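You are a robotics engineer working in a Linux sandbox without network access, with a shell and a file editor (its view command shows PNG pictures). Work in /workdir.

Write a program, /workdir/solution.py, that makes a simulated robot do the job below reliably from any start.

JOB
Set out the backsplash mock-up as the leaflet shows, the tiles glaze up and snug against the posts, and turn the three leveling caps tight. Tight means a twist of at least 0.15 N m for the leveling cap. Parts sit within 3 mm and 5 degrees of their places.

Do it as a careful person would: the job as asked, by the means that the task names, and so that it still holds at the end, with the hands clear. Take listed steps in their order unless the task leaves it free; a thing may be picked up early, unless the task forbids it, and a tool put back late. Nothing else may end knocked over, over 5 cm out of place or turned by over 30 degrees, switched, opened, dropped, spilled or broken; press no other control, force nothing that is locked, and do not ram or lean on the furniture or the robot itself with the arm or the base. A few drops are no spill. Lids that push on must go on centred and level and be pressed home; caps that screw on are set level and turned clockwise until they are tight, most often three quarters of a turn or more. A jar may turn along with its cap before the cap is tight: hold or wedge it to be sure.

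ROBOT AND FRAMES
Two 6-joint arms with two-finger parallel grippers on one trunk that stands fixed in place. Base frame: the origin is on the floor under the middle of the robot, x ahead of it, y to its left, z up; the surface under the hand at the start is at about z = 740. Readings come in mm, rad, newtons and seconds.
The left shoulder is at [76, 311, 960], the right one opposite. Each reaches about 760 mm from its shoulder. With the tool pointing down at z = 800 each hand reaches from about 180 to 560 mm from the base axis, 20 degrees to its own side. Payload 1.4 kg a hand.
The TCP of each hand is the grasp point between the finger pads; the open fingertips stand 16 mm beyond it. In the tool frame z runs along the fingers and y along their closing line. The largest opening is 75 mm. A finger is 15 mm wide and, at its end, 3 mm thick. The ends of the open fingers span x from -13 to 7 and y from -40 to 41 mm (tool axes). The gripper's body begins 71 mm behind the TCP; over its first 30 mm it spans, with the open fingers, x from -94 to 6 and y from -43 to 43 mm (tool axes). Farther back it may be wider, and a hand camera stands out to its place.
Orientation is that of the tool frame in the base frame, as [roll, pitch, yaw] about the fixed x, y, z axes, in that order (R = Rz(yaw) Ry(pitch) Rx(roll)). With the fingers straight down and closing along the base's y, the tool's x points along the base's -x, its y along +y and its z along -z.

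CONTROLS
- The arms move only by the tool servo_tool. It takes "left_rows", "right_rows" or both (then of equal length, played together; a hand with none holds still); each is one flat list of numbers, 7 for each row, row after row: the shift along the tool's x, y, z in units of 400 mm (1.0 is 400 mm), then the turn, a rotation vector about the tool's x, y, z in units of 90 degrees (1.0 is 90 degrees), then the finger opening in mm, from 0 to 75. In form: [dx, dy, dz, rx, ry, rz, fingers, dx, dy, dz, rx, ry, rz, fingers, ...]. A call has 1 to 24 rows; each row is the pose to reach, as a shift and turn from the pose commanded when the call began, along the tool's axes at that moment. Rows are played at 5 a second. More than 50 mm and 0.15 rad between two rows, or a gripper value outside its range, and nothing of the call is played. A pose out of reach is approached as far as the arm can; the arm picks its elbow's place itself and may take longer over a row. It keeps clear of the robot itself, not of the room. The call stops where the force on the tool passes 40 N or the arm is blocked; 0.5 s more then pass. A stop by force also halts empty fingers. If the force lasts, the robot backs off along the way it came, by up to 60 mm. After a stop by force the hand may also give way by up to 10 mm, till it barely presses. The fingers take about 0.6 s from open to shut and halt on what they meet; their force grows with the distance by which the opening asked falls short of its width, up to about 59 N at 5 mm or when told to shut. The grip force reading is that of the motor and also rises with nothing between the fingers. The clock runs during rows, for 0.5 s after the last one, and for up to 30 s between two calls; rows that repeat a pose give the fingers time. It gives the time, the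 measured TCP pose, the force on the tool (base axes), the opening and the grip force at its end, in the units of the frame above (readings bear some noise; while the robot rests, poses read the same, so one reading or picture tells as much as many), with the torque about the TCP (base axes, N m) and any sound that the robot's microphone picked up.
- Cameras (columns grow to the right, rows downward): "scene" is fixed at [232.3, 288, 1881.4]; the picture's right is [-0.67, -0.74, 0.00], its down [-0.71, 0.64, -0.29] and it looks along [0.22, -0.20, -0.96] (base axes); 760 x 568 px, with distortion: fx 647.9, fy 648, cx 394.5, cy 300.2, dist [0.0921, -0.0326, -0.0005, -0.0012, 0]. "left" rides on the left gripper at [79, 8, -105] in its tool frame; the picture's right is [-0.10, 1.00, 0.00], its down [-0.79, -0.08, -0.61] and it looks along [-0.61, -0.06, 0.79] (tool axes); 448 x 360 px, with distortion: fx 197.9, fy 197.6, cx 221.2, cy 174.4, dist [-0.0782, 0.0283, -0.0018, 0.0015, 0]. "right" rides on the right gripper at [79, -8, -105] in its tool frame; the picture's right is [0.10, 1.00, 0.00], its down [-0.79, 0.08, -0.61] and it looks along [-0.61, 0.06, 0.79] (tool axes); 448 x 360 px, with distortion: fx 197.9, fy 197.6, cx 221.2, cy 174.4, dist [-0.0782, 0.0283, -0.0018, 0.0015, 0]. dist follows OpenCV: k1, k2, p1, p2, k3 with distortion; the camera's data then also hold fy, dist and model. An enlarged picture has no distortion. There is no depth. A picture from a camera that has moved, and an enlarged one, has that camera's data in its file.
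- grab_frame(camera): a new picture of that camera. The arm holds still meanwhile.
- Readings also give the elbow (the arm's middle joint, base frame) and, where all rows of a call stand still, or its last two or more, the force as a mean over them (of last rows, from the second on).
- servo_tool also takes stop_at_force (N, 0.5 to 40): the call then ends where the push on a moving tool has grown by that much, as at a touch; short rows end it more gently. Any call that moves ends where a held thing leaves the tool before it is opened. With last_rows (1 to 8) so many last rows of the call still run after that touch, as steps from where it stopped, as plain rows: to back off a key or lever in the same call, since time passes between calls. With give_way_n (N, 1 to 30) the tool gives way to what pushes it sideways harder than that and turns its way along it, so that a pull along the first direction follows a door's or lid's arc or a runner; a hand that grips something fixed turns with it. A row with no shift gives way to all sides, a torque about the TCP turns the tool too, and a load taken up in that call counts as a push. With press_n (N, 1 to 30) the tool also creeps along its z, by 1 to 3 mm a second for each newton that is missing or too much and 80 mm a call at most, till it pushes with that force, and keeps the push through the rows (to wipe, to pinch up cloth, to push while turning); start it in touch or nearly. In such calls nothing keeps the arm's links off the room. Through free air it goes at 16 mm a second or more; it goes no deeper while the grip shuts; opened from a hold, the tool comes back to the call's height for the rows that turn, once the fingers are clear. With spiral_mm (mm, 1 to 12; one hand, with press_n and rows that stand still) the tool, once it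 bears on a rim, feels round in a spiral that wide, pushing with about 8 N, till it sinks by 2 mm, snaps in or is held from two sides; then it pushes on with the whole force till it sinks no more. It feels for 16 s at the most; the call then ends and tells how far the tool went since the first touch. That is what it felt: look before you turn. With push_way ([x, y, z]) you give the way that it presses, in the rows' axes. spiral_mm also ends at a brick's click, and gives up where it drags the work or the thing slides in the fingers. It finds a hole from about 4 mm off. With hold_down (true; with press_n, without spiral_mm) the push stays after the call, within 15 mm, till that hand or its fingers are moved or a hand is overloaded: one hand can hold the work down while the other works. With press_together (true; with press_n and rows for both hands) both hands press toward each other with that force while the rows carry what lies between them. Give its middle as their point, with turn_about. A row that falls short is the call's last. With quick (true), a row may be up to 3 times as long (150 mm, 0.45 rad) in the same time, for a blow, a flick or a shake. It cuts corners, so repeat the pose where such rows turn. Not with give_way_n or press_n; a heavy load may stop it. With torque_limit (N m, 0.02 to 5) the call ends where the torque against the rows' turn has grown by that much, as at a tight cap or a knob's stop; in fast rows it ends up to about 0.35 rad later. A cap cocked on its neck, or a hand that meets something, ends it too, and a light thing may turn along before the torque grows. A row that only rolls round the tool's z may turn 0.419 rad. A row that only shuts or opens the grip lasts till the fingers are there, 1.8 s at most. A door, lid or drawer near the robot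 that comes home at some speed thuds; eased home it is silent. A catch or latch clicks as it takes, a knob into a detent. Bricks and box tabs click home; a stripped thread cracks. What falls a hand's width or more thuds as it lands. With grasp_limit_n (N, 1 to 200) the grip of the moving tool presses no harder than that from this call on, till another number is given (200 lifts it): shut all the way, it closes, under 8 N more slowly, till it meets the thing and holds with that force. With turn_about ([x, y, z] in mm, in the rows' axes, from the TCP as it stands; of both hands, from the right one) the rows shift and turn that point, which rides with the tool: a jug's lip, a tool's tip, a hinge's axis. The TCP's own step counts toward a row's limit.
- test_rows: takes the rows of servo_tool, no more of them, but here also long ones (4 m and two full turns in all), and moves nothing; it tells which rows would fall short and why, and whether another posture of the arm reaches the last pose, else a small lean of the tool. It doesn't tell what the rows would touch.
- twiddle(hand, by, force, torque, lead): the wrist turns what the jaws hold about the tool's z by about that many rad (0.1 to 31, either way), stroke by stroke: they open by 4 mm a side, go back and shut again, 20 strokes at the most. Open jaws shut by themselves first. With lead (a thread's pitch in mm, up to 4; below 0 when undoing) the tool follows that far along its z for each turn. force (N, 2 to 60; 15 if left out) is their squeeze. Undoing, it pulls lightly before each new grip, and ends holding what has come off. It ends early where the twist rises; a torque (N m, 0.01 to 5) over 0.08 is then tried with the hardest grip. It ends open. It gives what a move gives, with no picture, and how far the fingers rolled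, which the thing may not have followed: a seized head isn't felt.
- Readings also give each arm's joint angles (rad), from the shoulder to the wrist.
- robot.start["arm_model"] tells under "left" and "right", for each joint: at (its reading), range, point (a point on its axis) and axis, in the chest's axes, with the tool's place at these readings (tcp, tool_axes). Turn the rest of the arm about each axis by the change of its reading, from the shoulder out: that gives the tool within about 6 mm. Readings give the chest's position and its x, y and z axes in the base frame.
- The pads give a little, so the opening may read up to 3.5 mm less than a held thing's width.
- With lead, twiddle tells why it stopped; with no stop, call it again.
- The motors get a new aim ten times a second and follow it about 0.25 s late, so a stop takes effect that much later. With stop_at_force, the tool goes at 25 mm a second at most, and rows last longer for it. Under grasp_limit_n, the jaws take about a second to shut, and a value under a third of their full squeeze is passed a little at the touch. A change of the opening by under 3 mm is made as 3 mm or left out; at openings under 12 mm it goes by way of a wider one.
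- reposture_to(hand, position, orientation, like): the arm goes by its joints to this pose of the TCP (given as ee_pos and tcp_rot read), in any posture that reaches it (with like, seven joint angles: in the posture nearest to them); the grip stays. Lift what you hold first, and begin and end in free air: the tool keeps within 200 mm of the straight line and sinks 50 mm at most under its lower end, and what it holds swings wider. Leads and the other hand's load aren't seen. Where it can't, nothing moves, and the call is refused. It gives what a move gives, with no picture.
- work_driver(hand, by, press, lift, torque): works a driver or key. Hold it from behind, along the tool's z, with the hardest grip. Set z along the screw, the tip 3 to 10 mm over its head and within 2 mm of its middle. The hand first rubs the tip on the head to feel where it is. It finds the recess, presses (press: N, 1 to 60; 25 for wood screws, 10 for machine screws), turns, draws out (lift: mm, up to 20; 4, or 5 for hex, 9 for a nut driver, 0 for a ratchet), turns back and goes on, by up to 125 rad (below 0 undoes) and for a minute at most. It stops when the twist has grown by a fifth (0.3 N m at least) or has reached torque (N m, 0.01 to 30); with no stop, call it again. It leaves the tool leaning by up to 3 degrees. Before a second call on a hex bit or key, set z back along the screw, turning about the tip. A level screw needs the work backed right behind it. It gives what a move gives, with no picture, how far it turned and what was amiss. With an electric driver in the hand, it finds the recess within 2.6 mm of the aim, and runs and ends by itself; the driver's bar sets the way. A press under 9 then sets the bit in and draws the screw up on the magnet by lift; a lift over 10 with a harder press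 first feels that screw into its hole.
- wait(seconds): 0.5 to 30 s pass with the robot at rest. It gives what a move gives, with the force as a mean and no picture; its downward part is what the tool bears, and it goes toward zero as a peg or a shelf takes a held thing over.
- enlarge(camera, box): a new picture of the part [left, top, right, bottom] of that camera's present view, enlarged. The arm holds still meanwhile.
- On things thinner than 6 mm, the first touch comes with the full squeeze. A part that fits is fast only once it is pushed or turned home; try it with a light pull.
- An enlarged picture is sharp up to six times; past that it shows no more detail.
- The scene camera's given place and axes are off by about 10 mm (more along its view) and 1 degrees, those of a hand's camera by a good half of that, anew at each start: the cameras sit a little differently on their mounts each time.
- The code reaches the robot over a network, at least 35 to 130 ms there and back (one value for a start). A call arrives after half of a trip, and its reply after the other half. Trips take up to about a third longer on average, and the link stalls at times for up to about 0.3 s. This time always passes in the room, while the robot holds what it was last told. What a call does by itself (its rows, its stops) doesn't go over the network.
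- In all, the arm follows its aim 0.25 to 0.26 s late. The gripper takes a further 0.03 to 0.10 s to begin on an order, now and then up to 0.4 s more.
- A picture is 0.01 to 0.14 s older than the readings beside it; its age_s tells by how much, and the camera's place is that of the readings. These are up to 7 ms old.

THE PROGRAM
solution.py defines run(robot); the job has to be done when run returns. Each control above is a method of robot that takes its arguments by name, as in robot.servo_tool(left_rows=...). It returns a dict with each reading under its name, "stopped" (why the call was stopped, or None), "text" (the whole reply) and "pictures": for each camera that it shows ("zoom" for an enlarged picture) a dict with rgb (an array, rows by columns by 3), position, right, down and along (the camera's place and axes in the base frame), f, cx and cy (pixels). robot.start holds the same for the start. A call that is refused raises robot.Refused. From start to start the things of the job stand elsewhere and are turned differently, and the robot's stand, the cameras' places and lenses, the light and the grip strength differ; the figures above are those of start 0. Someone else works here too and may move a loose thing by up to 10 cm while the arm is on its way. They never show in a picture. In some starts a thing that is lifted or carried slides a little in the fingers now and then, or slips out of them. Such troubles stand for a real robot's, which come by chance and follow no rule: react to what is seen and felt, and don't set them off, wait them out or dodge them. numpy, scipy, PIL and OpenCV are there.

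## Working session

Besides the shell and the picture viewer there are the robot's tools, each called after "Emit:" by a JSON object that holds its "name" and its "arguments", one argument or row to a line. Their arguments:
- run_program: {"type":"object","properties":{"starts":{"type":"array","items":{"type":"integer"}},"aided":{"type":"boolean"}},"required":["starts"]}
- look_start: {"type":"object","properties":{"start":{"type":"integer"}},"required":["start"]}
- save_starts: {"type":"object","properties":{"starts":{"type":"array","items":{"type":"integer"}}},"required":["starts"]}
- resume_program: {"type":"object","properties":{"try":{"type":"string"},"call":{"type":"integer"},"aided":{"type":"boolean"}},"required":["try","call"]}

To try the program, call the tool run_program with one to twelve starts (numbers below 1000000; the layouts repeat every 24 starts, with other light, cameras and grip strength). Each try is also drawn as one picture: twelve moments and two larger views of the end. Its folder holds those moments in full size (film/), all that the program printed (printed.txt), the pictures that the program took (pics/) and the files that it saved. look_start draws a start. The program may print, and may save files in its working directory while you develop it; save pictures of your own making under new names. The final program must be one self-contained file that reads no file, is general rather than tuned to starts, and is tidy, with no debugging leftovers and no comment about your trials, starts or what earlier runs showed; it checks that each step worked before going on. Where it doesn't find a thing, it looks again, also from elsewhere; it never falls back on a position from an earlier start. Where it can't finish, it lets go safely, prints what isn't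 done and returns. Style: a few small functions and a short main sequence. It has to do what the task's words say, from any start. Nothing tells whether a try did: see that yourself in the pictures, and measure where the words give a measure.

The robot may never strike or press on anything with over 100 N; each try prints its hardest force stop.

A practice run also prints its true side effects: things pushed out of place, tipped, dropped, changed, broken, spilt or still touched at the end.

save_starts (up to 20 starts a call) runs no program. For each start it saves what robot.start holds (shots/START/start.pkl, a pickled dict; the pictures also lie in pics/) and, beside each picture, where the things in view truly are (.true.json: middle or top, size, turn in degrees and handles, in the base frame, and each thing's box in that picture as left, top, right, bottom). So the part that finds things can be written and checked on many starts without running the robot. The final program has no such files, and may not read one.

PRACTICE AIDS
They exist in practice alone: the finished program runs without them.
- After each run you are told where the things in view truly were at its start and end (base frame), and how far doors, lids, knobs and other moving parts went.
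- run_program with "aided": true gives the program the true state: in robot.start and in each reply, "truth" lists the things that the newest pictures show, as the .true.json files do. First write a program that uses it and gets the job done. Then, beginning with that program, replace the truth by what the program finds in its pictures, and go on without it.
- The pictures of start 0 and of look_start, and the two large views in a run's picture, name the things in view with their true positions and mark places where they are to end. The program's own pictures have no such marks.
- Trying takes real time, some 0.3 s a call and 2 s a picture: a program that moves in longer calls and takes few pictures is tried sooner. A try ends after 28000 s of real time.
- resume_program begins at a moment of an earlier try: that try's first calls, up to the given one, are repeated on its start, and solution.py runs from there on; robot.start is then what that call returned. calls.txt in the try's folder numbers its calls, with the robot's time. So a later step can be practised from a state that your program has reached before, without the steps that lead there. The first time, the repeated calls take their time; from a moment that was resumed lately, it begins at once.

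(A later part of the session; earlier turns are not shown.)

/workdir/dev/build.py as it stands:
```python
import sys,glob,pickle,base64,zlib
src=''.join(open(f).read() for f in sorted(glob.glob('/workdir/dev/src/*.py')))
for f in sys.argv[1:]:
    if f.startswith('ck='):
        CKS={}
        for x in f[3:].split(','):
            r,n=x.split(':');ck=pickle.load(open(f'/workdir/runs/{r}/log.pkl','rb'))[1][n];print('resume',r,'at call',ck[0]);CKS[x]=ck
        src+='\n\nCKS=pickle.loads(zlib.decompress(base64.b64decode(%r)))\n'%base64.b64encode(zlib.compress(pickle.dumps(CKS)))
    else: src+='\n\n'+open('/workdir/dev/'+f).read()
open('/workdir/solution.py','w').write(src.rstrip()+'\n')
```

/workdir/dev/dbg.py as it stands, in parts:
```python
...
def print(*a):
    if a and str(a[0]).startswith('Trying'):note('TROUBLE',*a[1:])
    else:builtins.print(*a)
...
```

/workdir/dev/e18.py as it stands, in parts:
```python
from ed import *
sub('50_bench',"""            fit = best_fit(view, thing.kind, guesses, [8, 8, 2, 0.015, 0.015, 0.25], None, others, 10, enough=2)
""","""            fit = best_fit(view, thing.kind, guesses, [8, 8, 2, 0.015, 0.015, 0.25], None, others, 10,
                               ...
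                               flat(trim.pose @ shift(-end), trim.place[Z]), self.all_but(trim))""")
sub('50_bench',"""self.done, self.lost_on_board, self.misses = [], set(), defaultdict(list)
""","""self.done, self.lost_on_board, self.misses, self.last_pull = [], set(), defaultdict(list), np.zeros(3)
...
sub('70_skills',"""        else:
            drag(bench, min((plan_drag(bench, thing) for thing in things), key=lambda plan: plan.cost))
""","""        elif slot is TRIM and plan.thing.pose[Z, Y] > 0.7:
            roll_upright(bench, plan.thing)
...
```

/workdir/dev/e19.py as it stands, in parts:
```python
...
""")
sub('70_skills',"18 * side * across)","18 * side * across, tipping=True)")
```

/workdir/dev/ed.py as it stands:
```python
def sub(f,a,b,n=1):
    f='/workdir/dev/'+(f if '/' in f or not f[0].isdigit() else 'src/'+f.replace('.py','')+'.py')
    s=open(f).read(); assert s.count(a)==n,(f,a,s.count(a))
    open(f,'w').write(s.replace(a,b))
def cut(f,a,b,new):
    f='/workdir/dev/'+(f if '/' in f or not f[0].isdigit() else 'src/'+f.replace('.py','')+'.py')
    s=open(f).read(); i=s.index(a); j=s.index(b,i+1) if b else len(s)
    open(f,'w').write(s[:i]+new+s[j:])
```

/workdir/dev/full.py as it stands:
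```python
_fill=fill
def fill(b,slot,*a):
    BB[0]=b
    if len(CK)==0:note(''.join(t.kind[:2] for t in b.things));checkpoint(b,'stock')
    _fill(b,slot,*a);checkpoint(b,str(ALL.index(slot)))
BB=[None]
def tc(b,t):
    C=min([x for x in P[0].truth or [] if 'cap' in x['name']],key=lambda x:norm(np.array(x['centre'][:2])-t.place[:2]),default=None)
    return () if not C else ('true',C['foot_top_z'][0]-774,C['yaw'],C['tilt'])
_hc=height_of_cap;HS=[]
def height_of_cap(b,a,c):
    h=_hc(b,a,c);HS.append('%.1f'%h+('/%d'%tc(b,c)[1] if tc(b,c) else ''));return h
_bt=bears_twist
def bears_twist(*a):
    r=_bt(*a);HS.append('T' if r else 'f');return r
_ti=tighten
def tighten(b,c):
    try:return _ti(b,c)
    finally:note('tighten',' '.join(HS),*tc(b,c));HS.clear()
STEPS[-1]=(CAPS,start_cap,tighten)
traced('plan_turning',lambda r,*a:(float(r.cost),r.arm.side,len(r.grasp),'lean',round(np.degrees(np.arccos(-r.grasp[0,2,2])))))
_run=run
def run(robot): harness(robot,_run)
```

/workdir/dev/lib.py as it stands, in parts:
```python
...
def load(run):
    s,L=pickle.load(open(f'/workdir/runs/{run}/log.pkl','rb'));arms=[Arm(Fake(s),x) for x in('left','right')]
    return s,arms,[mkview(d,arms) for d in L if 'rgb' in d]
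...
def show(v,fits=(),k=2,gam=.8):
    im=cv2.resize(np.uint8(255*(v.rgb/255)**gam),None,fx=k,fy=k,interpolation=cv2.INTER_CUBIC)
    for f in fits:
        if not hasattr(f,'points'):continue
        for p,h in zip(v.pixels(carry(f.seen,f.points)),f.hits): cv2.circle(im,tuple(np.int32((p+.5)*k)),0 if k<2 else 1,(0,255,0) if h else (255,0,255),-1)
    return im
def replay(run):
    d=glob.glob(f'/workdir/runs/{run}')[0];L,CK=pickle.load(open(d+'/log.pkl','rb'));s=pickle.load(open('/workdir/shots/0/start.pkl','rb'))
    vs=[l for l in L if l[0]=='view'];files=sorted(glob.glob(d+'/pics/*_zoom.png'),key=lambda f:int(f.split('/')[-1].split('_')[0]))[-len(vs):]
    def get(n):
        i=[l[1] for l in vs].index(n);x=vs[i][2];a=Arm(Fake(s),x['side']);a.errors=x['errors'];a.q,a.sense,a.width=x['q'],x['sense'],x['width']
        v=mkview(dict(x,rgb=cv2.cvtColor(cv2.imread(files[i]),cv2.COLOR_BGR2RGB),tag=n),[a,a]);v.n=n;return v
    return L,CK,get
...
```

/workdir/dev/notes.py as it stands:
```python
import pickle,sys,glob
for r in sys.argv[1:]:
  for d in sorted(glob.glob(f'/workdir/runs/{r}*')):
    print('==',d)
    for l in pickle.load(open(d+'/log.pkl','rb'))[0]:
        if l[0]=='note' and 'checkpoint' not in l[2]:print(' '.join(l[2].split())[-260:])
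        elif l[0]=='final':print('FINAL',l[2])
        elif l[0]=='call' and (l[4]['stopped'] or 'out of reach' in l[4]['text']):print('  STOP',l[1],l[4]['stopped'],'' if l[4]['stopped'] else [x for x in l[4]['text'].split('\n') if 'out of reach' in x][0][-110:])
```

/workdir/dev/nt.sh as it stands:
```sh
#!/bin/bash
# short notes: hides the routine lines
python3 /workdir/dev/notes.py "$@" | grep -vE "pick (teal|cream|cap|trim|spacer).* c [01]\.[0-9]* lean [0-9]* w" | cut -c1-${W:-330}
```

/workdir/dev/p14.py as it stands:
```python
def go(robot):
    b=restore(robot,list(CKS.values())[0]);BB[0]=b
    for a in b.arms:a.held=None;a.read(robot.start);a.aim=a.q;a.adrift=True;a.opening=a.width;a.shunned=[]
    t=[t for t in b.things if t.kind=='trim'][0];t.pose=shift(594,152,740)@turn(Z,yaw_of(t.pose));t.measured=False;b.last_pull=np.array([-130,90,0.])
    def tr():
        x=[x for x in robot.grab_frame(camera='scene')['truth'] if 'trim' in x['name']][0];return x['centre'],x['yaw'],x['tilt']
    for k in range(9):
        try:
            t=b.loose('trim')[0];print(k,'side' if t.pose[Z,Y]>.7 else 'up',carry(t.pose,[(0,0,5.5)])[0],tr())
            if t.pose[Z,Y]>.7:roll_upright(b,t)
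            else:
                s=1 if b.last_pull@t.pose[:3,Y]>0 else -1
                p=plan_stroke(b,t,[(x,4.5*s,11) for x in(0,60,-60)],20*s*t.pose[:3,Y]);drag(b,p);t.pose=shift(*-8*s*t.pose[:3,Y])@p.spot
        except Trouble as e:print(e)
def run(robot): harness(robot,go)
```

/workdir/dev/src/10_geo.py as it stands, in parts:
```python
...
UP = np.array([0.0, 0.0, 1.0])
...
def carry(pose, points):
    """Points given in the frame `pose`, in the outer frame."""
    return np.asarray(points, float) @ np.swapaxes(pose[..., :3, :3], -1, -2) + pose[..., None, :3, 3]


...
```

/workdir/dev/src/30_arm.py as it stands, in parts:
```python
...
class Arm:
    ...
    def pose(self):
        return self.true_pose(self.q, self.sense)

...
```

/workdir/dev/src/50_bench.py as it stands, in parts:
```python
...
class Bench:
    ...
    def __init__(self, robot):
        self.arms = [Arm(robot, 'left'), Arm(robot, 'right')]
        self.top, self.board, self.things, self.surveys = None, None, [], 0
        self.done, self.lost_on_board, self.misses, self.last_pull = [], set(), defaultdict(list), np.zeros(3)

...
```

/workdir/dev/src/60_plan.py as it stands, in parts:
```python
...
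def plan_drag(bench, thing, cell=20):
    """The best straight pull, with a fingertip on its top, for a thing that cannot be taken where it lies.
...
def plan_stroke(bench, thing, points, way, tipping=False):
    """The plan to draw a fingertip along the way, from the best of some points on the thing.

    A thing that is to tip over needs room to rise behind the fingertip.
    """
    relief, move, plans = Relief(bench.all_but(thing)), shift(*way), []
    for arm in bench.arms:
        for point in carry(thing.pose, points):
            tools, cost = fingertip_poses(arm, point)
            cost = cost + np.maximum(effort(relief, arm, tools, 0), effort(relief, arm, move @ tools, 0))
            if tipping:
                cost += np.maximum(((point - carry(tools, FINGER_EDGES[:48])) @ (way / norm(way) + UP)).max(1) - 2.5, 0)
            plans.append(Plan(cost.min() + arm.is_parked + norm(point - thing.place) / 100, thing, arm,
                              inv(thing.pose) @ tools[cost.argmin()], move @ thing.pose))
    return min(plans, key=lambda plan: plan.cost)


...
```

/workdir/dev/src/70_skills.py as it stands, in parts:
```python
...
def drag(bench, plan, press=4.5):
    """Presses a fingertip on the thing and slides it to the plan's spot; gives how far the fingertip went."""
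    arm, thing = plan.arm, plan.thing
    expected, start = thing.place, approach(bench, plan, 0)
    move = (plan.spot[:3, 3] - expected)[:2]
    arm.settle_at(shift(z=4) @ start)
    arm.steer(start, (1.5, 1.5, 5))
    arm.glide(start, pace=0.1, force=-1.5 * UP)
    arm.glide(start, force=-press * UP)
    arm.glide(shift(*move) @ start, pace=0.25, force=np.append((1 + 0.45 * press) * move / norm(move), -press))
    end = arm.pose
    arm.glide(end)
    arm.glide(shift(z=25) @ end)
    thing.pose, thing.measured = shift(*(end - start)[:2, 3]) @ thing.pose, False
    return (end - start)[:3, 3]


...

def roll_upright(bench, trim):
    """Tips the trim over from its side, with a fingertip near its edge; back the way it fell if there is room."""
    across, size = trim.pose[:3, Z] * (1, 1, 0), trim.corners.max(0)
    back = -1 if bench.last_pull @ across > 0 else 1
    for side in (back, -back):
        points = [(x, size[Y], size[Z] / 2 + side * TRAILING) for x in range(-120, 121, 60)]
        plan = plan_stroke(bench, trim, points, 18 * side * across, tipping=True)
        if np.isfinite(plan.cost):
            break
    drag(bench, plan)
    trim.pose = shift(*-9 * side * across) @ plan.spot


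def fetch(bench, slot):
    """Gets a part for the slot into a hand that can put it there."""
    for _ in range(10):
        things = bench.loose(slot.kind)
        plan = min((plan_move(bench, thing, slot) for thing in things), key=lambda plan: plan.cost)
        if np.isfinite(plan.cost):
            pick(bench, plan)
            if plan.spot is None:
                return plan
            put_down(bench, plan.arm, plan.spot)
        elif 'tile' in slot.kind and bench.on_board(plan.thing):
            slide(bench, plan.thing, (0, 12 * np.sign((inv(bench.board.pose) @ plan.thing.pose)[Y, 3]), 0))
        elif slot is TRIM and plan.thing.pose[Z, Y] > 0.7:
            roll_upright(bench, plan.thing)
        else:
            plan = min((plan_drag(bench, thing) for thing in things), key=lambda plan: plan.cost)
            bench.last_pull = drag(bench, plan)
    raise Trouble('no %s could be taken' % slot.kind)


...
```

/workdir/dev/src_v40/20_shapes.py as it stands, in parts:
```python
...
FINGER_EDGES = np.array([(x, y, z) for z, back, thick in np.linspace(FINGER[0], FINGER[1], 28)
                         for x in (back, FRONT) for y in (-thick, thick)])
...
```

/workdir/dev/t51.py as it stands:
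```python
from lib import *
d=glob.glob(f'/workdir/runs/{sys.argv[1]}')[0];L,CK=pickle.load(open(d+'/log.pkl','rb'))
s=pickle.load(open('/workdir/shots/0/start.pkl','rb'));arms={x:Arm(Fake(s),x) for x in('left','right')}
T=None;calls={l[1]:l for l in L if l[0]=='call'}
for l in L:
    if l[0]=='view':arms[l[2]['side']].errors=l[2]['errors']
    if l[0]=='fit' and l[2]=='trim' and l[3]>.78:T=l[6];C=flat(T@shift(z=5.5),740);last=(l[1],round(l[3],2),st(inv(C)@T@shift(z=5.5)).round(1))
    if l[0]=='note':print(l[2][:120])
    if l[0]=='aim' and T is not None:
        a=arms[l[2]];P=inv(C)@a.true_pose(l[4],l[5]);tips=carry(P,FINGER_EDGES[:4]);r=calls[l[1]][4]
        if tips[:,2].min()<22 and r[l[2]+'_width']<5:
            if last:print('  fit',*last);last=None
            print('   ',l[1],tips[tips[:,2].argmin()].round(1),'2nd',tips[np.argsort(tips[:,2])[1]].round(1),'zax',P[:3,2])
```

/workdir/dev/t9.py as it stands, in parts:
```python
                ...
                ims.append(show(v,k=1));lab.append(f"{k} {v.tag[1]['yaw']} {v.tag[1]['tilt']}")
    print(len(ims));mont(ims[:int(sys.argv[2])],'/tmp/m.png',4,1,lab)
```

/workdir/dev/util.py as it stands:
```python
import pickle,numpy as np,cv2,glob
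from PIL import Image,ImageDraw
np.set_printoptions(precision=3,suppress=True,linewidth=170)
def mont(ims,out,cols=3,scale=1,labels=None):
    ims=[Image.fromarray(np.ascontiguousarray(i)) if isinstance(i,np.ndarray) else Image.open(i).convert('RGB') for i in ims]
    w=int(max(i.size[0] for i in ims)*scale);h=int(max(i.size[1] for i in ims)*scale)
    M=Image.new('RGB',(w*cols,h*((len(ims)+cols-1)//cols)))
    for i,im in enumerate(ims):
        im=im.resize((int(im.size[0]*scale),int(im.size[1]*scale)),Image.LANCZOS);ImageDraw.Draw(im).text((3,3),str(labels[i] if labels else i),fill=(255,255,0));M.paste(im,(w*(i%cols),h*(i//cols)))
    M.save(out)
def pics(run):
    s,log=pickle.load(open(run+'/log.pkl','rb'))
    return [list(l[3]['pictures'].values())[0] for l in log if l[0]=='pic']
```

```bash
cd /workdir/dev; python3 t51.py 044_start27 | grep -v -E "end True|examine" | cut -c1-100
```

```text
  fit 663 0.97 [ 0.  -0.   7.9 90.4 -0.2  0.2]
    664 [-3.9  1.1 16.4] 2nd [ 7.8 -1.5 16.4] zax [-0.07 -0.33 -0.94]
    666 [-4.7 -1.6 20.6] 2nd [ 7.  -4.2 20.7] zax [-0.07 -0.33 -0.94]
    667 [ 3.7 -4.3 19.8] 2nd [-8.  -1.6 19.8] zax [-0.08 -0.33 -0.94]
    668 [ 6.  -0.8 14.4] 2nd [-5.7  1.9 14.4] zax [-0.07 -0.32 -0.94]
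    669 [ 4.9  0.3 12.4] 2nd [-6.8  2.9 12.4] zax [-0.08 -0.32 -0.94]
    670 [ -5.9 -22.9  13.6] 2nd [  5.8 -25.5  13.6] zax [-0.07 -0.35 -0.93]
    671 [ -6.6 -23.4  14.4] 2nd [  5.1 -26.   14.5] zax [-0.07 -0.35 -0.93]
[672 t1332] drag trim l to [604.8 152.5] got [606.5 152.7]
  fit 679 0.98 [-0.  -0.   8.3 90.6 -0.   0. ]
    680 [-3.7  1.5 15.8] 2nd [ 8.  -1.  15.9] zax [-0.08 -0.42 -0.9 ]
    682 [-7.  -2.5 20.9] 2nd [ 4.7 -5.  21. ] zax [-0.09 -0.43 -0.9 ]
    683 [-5.6 -0.4 14.4] 2nd [ 6.1 -2.9 14.4] zax [-0.09 -0.43 -0.9 ]
    684 [-6.3  0.7 12.9] 2nd [ 5.5 -1.9 13. ] zax [-0.09 -0.42 -0.9 ]
    685 [ -5.3 -24.8   9.9] 2nd [  6.4 -27.3  10. ] zax [-0.09 -0.45 -0.89]
    686 [ -5.6 -26.1  11.6] 2nd [  6.1 -28.6  11.7] zax [-0.09 -0.45 -0.89]
[687 t1361] drag trim l to [626.1 151.9] got [630.4 152.5]
  fit 694 0.98 [-0.   0.   7.2  0.2 -0.1  0. ]
    695 [ 7.   3.6 16.5] 2nd [-4.8  6.  16.5] zax [-0.09 -0.43 -0.9 ]
    696 [ 7.4  6.  13.8] 2nd [-4.4  8.5 13.8] zax [-0.09 -0.42 -0.9 ]
    697 [-6.5  5.6 15.4] 2nd [ 5.2  2.9 15.4] zax [-0.1  -0.43 -0.9 ]
    698 [ 6.1  5.1 11.3] 2nd [-5.6  7.5 11.3] zax [-0.09 -0.43 -0.9 ]
    699 [5.9 5.8 9.7] 2nd [-5.9  8.2  9.7] zax [-0.09 -0.43 -0.9 ]
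    700 [ 8.  37.6 -1.5] 2nd [-3.8 40.  -1.5] zax [-0.08 -0.39 -0.92]
    701 [-3.2 38.1  0.3] 2nd [ 8.6 35.7  0.4] zax [-0.08 -0.39 -0.92]
[702 t1389] drag trim l to [614.5 152.2] got [599.2 154.7]
  fit 709 0.99 [ 0.  -0.   7.7 90.1 -0.   0. ]
    710 [-3.   0.8 16.2] 2nd [ 1.9 -0.2 16.2] zax [-0.12 -0.6  -0.79]
    712 [-1.2 -0.5 17.6] 2nd [ 3.7 -1.5 17.6] zax [-0.12 -0.6  -0.79]
    713 [ 1.7 -2.5 17.9] 2nd [-3.2 -1.4 17.9] zax [-0.13 -0.6  -0.79]
    714 [ 2.4 -0.8 14.4] 2nd [-2.5  0.2 14.4] zax [-0.12 -0.6  -0.79]
    715 [ 2.5 -0.3 12.8] 2nd [-2.4  0.7 12.8] zax [-0.12 -0.6  -0.79]
    716 [  0.7 -13.4   1.1] 2nd [  5.6 -14.4   1.2] zax [-0.11 -0.59 -0.8 ]
    717 [ -0.1 -13.    1.2] 2nd [  4.8 -14.    1.2] zax [-0.12 -0.59 -0.8 ]
[718 t1417] drag trim l to [635.9 152.1] got [627.8 155.5]
  fit 725 0.97 [ 0.  -0.   7.4 90.4 -0.2  0.2]
    726 [-3.4  1.8 16.3] 2nd [ 8.4 -0.7 16.3] zax [-0.09 -0.42 -0.9 ]
    728 [-6.4 -0.4 18.9] 2nd [ 5.3 -2.9 18.9] zax [-0.09 -0.43 -0.9 ]
    729 [-5.5  0.6 14.5] 2nd [ 6.2 -1.9 14.5] zax [-0.09 -0.42 -0.9 ]
    730 [-5.7  1.3 12.3] 2nd [ 6.  -1.2 12.4] zax [-0.09 -0.42 -0.9 ]
    731 [ -5.6 -23.7  13.7] 2nd [  6.1 -26.2  13.8] zax [-0.09 -0.44 -0.89]
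    732 [ -5.4 -24.   14.3] 2nd [  6.3 -26.5  14.4] zax [-0.09 -0.44 -0.89]
[733 t1443] drag trim l to [632.2 153.2] got [635.  153.4]
  fit 740 0.98 [ 0.   0.   7.5 90.2  0.1 -0.1]
    741 [-5.   1.2 16.9] 2nd [ 6.6 -2.1 16.9] zax [-0.14 -0.51 -0.85]
    742 [ 6.3 -4.1 17.5] 2nd [-5.3 -1.  17.6] zax [-0.15 -0.51 -0.84]
    743 [-3.9  1.7 14.1] 2nd [ 7.6 -1.6 14.2] zax [-0.14 -0.5  -0.85]
    744 [-3.3  1.9 12.6] 2nd [ 8.3 -1.3 12.7] zax [-0.14 -0.5  -0.86]
    745 [ -1.7 -24.8   9.4] 2nd [  9.9 -27.9   9.6] zax [-0.13 -0.53 -0.84]
    746 [ -2.  -24.3  10.1] 2nd [  9.6 -27.4  10.2] zax [-0.13 -0.53 -0.84]
[747 t1468] drag trim l to [654.6 151.4] got [658.6 155.6]
  fit 754 0.99 [-0.   0.   7.8 90.  -0.1  0.1]
    755 [-2.  -0.4 16. ] 2nd [ 2.9 -1.6 16. ] zax [-0.17 -0.68 -0.72]
    757 [-2.1 -0.6 18.2] 2nd [ 2.7 -1.8 18.3] zax [-0.17 -0.67 -0.72]
    758 [-2.1 -1.4 18.4] 2nd [ 2.7 -2.6 18.4] zax [-0.17 -0.68 -0.72]
    759 [-2.  -1.9 14.3] 2nd [ 2.9 -3.1 14.3] zax [-0.17 -0.68 -0.71]
    760 [-2.1 -1.3 12.4] 2nd [ 2.7 -2.5 12.5] zax [-0.17 -0.68 -0.72]
    761 [  3.4 -16.5   0.6] 2nd [  8.2 -17.7   0.7] zax [-0.15 -0.67 -0.73]
    762 [  3.  -17.1   1.3] 2nd [  7.9 -18.3   1.4] zax [-0.15 -0.67 -0.72]
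    763 [  4.2 -15.6  20.2] 2nd [  9.1 -16.8  20.3] zax [-0.15 -0.67 -0.73]
[763 t1495] drag trim l to [667.1 149.8] got [662.1 155.6]
  fit 770 0.99 [-0.  -0.   7.4 89.8 -0.   0. ]
    771 [-2.6 -0.8 16.3] 2nd [ 2.2 -2.1 16.4] zax [-0.18 -0.68 -0.71]
    772 [-1.3 -1.1 14.6] 2nd [ 3.5 -2.4 14.6] zax [-0.18 -0.68 -0.71]
    773 [-1.4 -0.1 12.4] 2nd [ 3.4 -1.3 12.5] zax [-0.17 -0.67 -0.72]
    774 [  3.3 -16.2  -0.2] 2nd [  8.2 -17.4  -0.1] zax [-0.16 -0.67 -0.72]
    775 [  2.8 -17.3   0.5] 2nd [  7.6 -18.5   0.5] zax [-0.16 -0.67 -0.72]
    776 [  4.1 -16.   22. ] 2nd [  8.9 -17.2  22. ] zax [-0.16 -0.67 -0.73]
[776 t1515] drag trim l to [667.6 151. ] got [661.9 156.5]
  fit 783 0.98 [-0.   0.   7.8 89.9 -0.   0. ]
    784 [-1.7  0.7 16.2] 2nd [ 3.1 -0.5 16.2] zax [-0.18 -0.67 -0.72]
    785 [-2.4 -3.1 19. ] 2nd [ 2.4 -4.3 19. ] zax [-0.18 -0.69 -0.7 ]
    786 [-2.2  1.  14.3] 2nd [ 2.7 -0.3 14.4] zax [-0.18 -0.67 -0.72]
    787 [-2.3  1.4 12.9] 2nd [ 2.5  0.1 12.9] zax [-0.18 -0.67 -0.72]
    788 [  4.1 -15.7   1.7] 2nd [  9.  -16.9   1.7] zax [-0.16 -0.67 -0.73]
    789 [  3.5 -16.5   1.8] 2nd [  8.3 -17.7   1.8] zax [-0.16 -0.67 -0.72]
[790 t1536] drag trim l to [666.1 150.9] got [659.7 157.2]
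```

```bash
cd /workdir/dev; cat > e20.py <<'E'
from ed import *
sub('60_plan',"""                cost += np.maximum(((point - carry(tools, FINGER_EDGES[:48])) @ (way / norm(way) + UP)).max(1) - 2.5, 0)
""","""                cost += np.maximum(((point - carry(tools, FINGER_EDGES[:64])) @ way).max(1) / norm(way) - 5, 0)
""")
cut('70_skills',"def roll_upright(","def fetch(",'''def roll_over(bench, trim):
    """Tips the trim over from its narrow side, with a fingertip that draws an upper edge away."""
    across, (_, top, width) = trim.pose[:3, Z] * (1, 1, 0), trim.corners.max(0)
    plan = min((plan_stroke(bench, trim, [(x, top, edge) for x in range(-120, 121, 60)], way, tipping=True)
                for edge, way in ((1, -26 * across), (width - 1, 26 * across))), key=lambda plan: plan.cost)
    rolled = (trim.pose + plan.spot) / 2
    drag(bench, plan)
    trim.pose = rolled


''')
sub('70_skills',"roll_upright(bench, plan.thing)","roll_over(bench, plan.thing)")
sub('70_skills',"""            plan = min((plan_drag(bench, thing) for thing in things), key=lambda plan: plan.cost)
            bench.last_pull = drag(bench, plan)
""","""            drag(bench, min((plan_drag(bench, thing) for thing in things), key=lambda plan: plan.cost))
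""")
sub('70_skills',"; gives how far the fingertip went","")
sub('70_skills',"    return (end - start)[:3, 3]\n","")
sub('50_bench',"self.misses, self.last_pull = [], set(), defaultdict(list), np.zeros(3)","self.misses = [], set(), defaultdict(list)")
E
python3 e20.py; sed -i 's/roll_upright/roll_over/; s/range(9)/range(15)/; s/p=plan_stroke(b,t,\[(x,4.5\*s,11) for x in(0,60,-60)\],20\*s\*t.pose\[:3,Y\])/p=plan_stroke(b,t,[(x,6*s,11) for x in(0,60,-60)],26*s*t.pose[:3,Y],True)/; s/shift(\*-8\*s/shift(*-13*s/' p14.py; python3 build.py dbg.py full.py ck=040_start27:8 p14.py
```

```text
resume 040_start27 at call 654
```

Emit:
{"name": "resume_program", "arguments": {
  "try": "040_start27",
  "call": 718,
  "aided": true
}}

```text
start 27: the program ran to its end; ended at 1700 s after 226 calls; force stops 0; side effects: none; picture: runs/045_start27/film.png
truly, at the start (base frame, mm): tile mock-up board middle [425.0, -186.0, 769.0], turned 16.0 degrees; cream half tile middle [732.0, -585.0, 745.0], turned 57.0 degrees; teal subway tile middle [346.0, 7.0, 745.0], turned -175.0 degrees; teal subway tile middle [618.0, 244.0, 745.0], turned 87.0 degrees; cream half tile middle [542.0, -626.0, 745.0], turned -133.0 degrees; teal subway tile middle [693.0, 39.0, 745.0], turned 28.0 degrees; cream subway tile middle [520.0, 47.0, 745.0], turned -85.0 degrees; teal subway tile middle [500.0, 254.0, 745.0], turned -144.0 degrees; joint spacer middle [382.0, -364.0, 752.0], turned -115.0 degrees; joint spacer middle [506.0, -367.0, 752.0], turned 67.0 degrees; edge trim middle [713.0, -209.0, 745.0], turned 86.0 degrees; leveling cap middle [263.0, -405.0, 757.0], turned 106.0 degrees; leveling cap middle [327.0, -387.0, 757.0], turned 153.0 degrees; leveling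 cap middle [388.0, -415.0, 757.0], turned -15.0 degrees
truly, at the end (base frame, mm): 
0 side [591.8 152.6 747.2] ([600.0, 147.0, 747.0], 87.0, 90)
1 up [579.1 153.2 745.9] ([587.0, 147.0, 745.0], 87.0, 180)
2 up [578.9 152.8 745.2] ([587.0, 147.0, 745.0], 87.0, 180)
3 up [579.9 155.  745.5] ([587.0, 147.0, 745.0], 87.0, 180)
4 side [566.6 154.9 747.3] ([575.0, 148.0, 747.0], 87.0, 90)
5 up [554.1 154.2 746.3] ([562.0, 149.0, 745.0], 87.0, 0)
6 side [539.5 155.6 747.7] ([550.0, 149.0, 747.0], 87.0, 90)
7 up [529.8 156.8 746. ] ([537.0, 150.0, 745.0], 87.0, 180)
8 side [516.9 156.6 747.6] ([525.0, 151.0, 747.0], 87.0, 90)
9 side [511.4 156.2 747.1] ([520.0, 151.0, 747.0], 87.0, 90)
10 up [522.3 156.3 745.9] ([530.0, 151.0, 745.0], 88.0, 180)
11 side [509.4 157.1 747.9] ([517.0, 151.0, 747.0], 88.0, 90)
12 up [519.2 157.3 745.9] ([528.0, 151.0, 745.0], 88.0, 180)
13 side [506.6 156.6 747.2] ([515.0, 151.0, 747.0], 88.0, 90)
14 up [517.3 156.5 745.8] ([525.0, 151.0, 745.0], 88.0, 180)
calls 879 t 1699.8
```

```bash
cd /workdir/dev; cat > t52.py <<'E'
from lib import *
L,CK,get=replay('045_start27')
ns=[l[1] for l in L if l[0]=='view' and l[2]['f']>500];print(ns)
ims=[show(get(ns[i]),k=1) for i in(1,5,6,7)]
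cv2.imwrite('/tmp/m.png',cv2.cvtColor(np.vstack([np.hstack(ims[:2]),np.hstack(ims[2:])]),cv2.COLOR_RGB2BGR))
E
python3 t52.py; python3 - <<'E'
import json,glob
d=json.load(open(glob.glob('/workdir/shots/0/pics/*scene*.true.json')[0]))
for x in (d if isinstance(d,list) else d.get('things',d)):
    if 'trim' in str(x):print(x)
E
```

```text
[660, 676, 692, 706, 720, 736, 750, 765, 778, 792, 808, 823, 837, 853, 869]
{'name': 'edge trim', 'centre': [307.0, -77.0, 745.0], 'size': [348.0, 14.0, 11.0], 'yaw': -102.0, 'tilt': 0, 'foot_top_z': [740.0, 751.0], 'box': [435, 290, 605, 390]}
```

View /tmp/m.png

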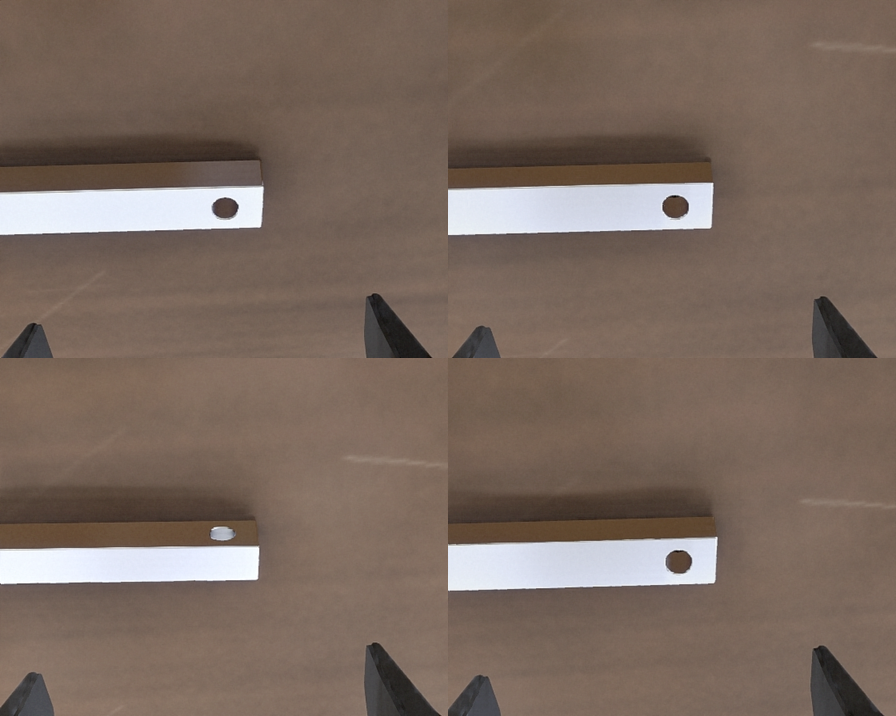

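```bash
cd /workdir/dev; for r in $(ls ../runs | grep -E "^0(3[4-9]|40)_start[0-9]+$"); do ./nt.sh $r 2>/dev/null | grep -E "TROUBLE" | sed -E 's/^\[[^]]*\] //' | sort -u; done | sort | uniq -c | sort -rn; ls ../runs | grep -E "^0(3[4-9]|40)_start[0-9]+$" | wc -l;  for r in $(ls ../runs | grep -E "^0(3[4-9]|40)_start[0-9]+$"); do ./nt.sh $r 2>/dev/null | grep -A4 -E "TROUBLE the (cap|spacer|trim) is not in the fingers" | grep -E "TROUBLE|righting|examine|look" | sed "s/^/$r /" | cut -c1-130; done; cat sm.sh chk.py
```

```text
      6 TROUBLE the trim is out of reach
      5 TROUBLE the right hand does not come to rest where it should
      4 TROUBLE the teal tile is not in the fingers
      3 TROUBLE the trim is not where it was
      3 TROUBLE the trim is not in the fingers
      3 TROUBLE the teal tile is not to be seen in its place
      3 TROUBLE the half tile is not in the fingers
      2 TROUBLE the trim does not find its pins
      2 TROUBLE the half tile is not where it was
      2 TROUBLE the cap is not where it was
      1 TROUBLE the teal tile is out of reach
      1 TROUBLE the spacer sits askew in the fingers
      1 TROUBLE the spacer is not where it was
      1 TROUBLE the right arm was stopped on its way
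      1 TROUBLE the left hand does not come to rest where it should
      1 TROUBLE the left arm was stopped on its way
      1 TROUBLE the left arm cannot reach there
      1 TROUBLE the cream tile is not in the fingers
      1 TROUBLE the cap at (-104, 0) on the board does not get tight
      1 TROUBLE no teal tile could be taken
      1 TROUBLE a trim cannot be found
40
034_start3 [786 t1478] TROUBLE the trim is not in the fingers
034_start3 [788 t1480] examine trim True [409.5 -54.7] vs exp [-13.4 44.9 2.6]
034_start3 [794 t1492] TROUBLE the trim is not in the fingers
035_start6 [555 t1065] TROUBLE the trim is not in the fingers
035_start6 [579 t1119] examine trim False [343.6 69.7] vs exp [ 0.3 52.7 -0.8]
035_start6 [601 t1160] look_again [('trim', array([346., 72.]))]
039_start23 [492 t990] TROUBLE the trim is not in the fingers
#!/bin/bash
# summary: troubles, stops, final state
python3 /workdir/dev/notes.py "$@" | grep -E "==|TROUBLE|FINAL|look_again|Error|righting|examine .* False|STOP.*(force|block|left the)" | sed 's/; the commanded.*//' | awk '{k=$0; sub(/^\[[^]]*\]/,"",k)} k!=p{print} {p=k}' | cut -c1-${W:-270}
import sys,re,numpy as np
# input lines: label bx by byaw ; kind x y yaw ...
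S={'h':[(130,27),(-130,27)],'t':[(52,27),(-52,27),(104,-27),(-104,-27)],'c':[(0,-27)],'s':[(52,-30),(-52,-30)],'r':[(0,-60)],'k':[(0,0),(104,0),(-104,0)]}
for line in sys.stdin:
    p=[x.split() for x in line.split(';')];bx,by,a=map(float,p[0][1:]);c,s=np.cos(np.radians(a)),np.sin(np.radians(a));out=[]
    for k,x,y,*w in p[1:]:
        d=np.array([c*(float(x)-bx)+s*(float(y)-by),-s*(float(x)-bx)+c*(float(y)-by)]);e=min((d-q for q in S[k]),key=np.linalg.norm)
        out.append('%s %.1f,%.1f'%(k,*e)+('!' if np.linalg.norm(e)>2.4 else ''))
    print(p[0][0],' | '.join(out))
```

```bash
cd /workdir/dev; python3 build.py dbg.py full.py; cp -r src src_v46
```

```text
(no output)
```

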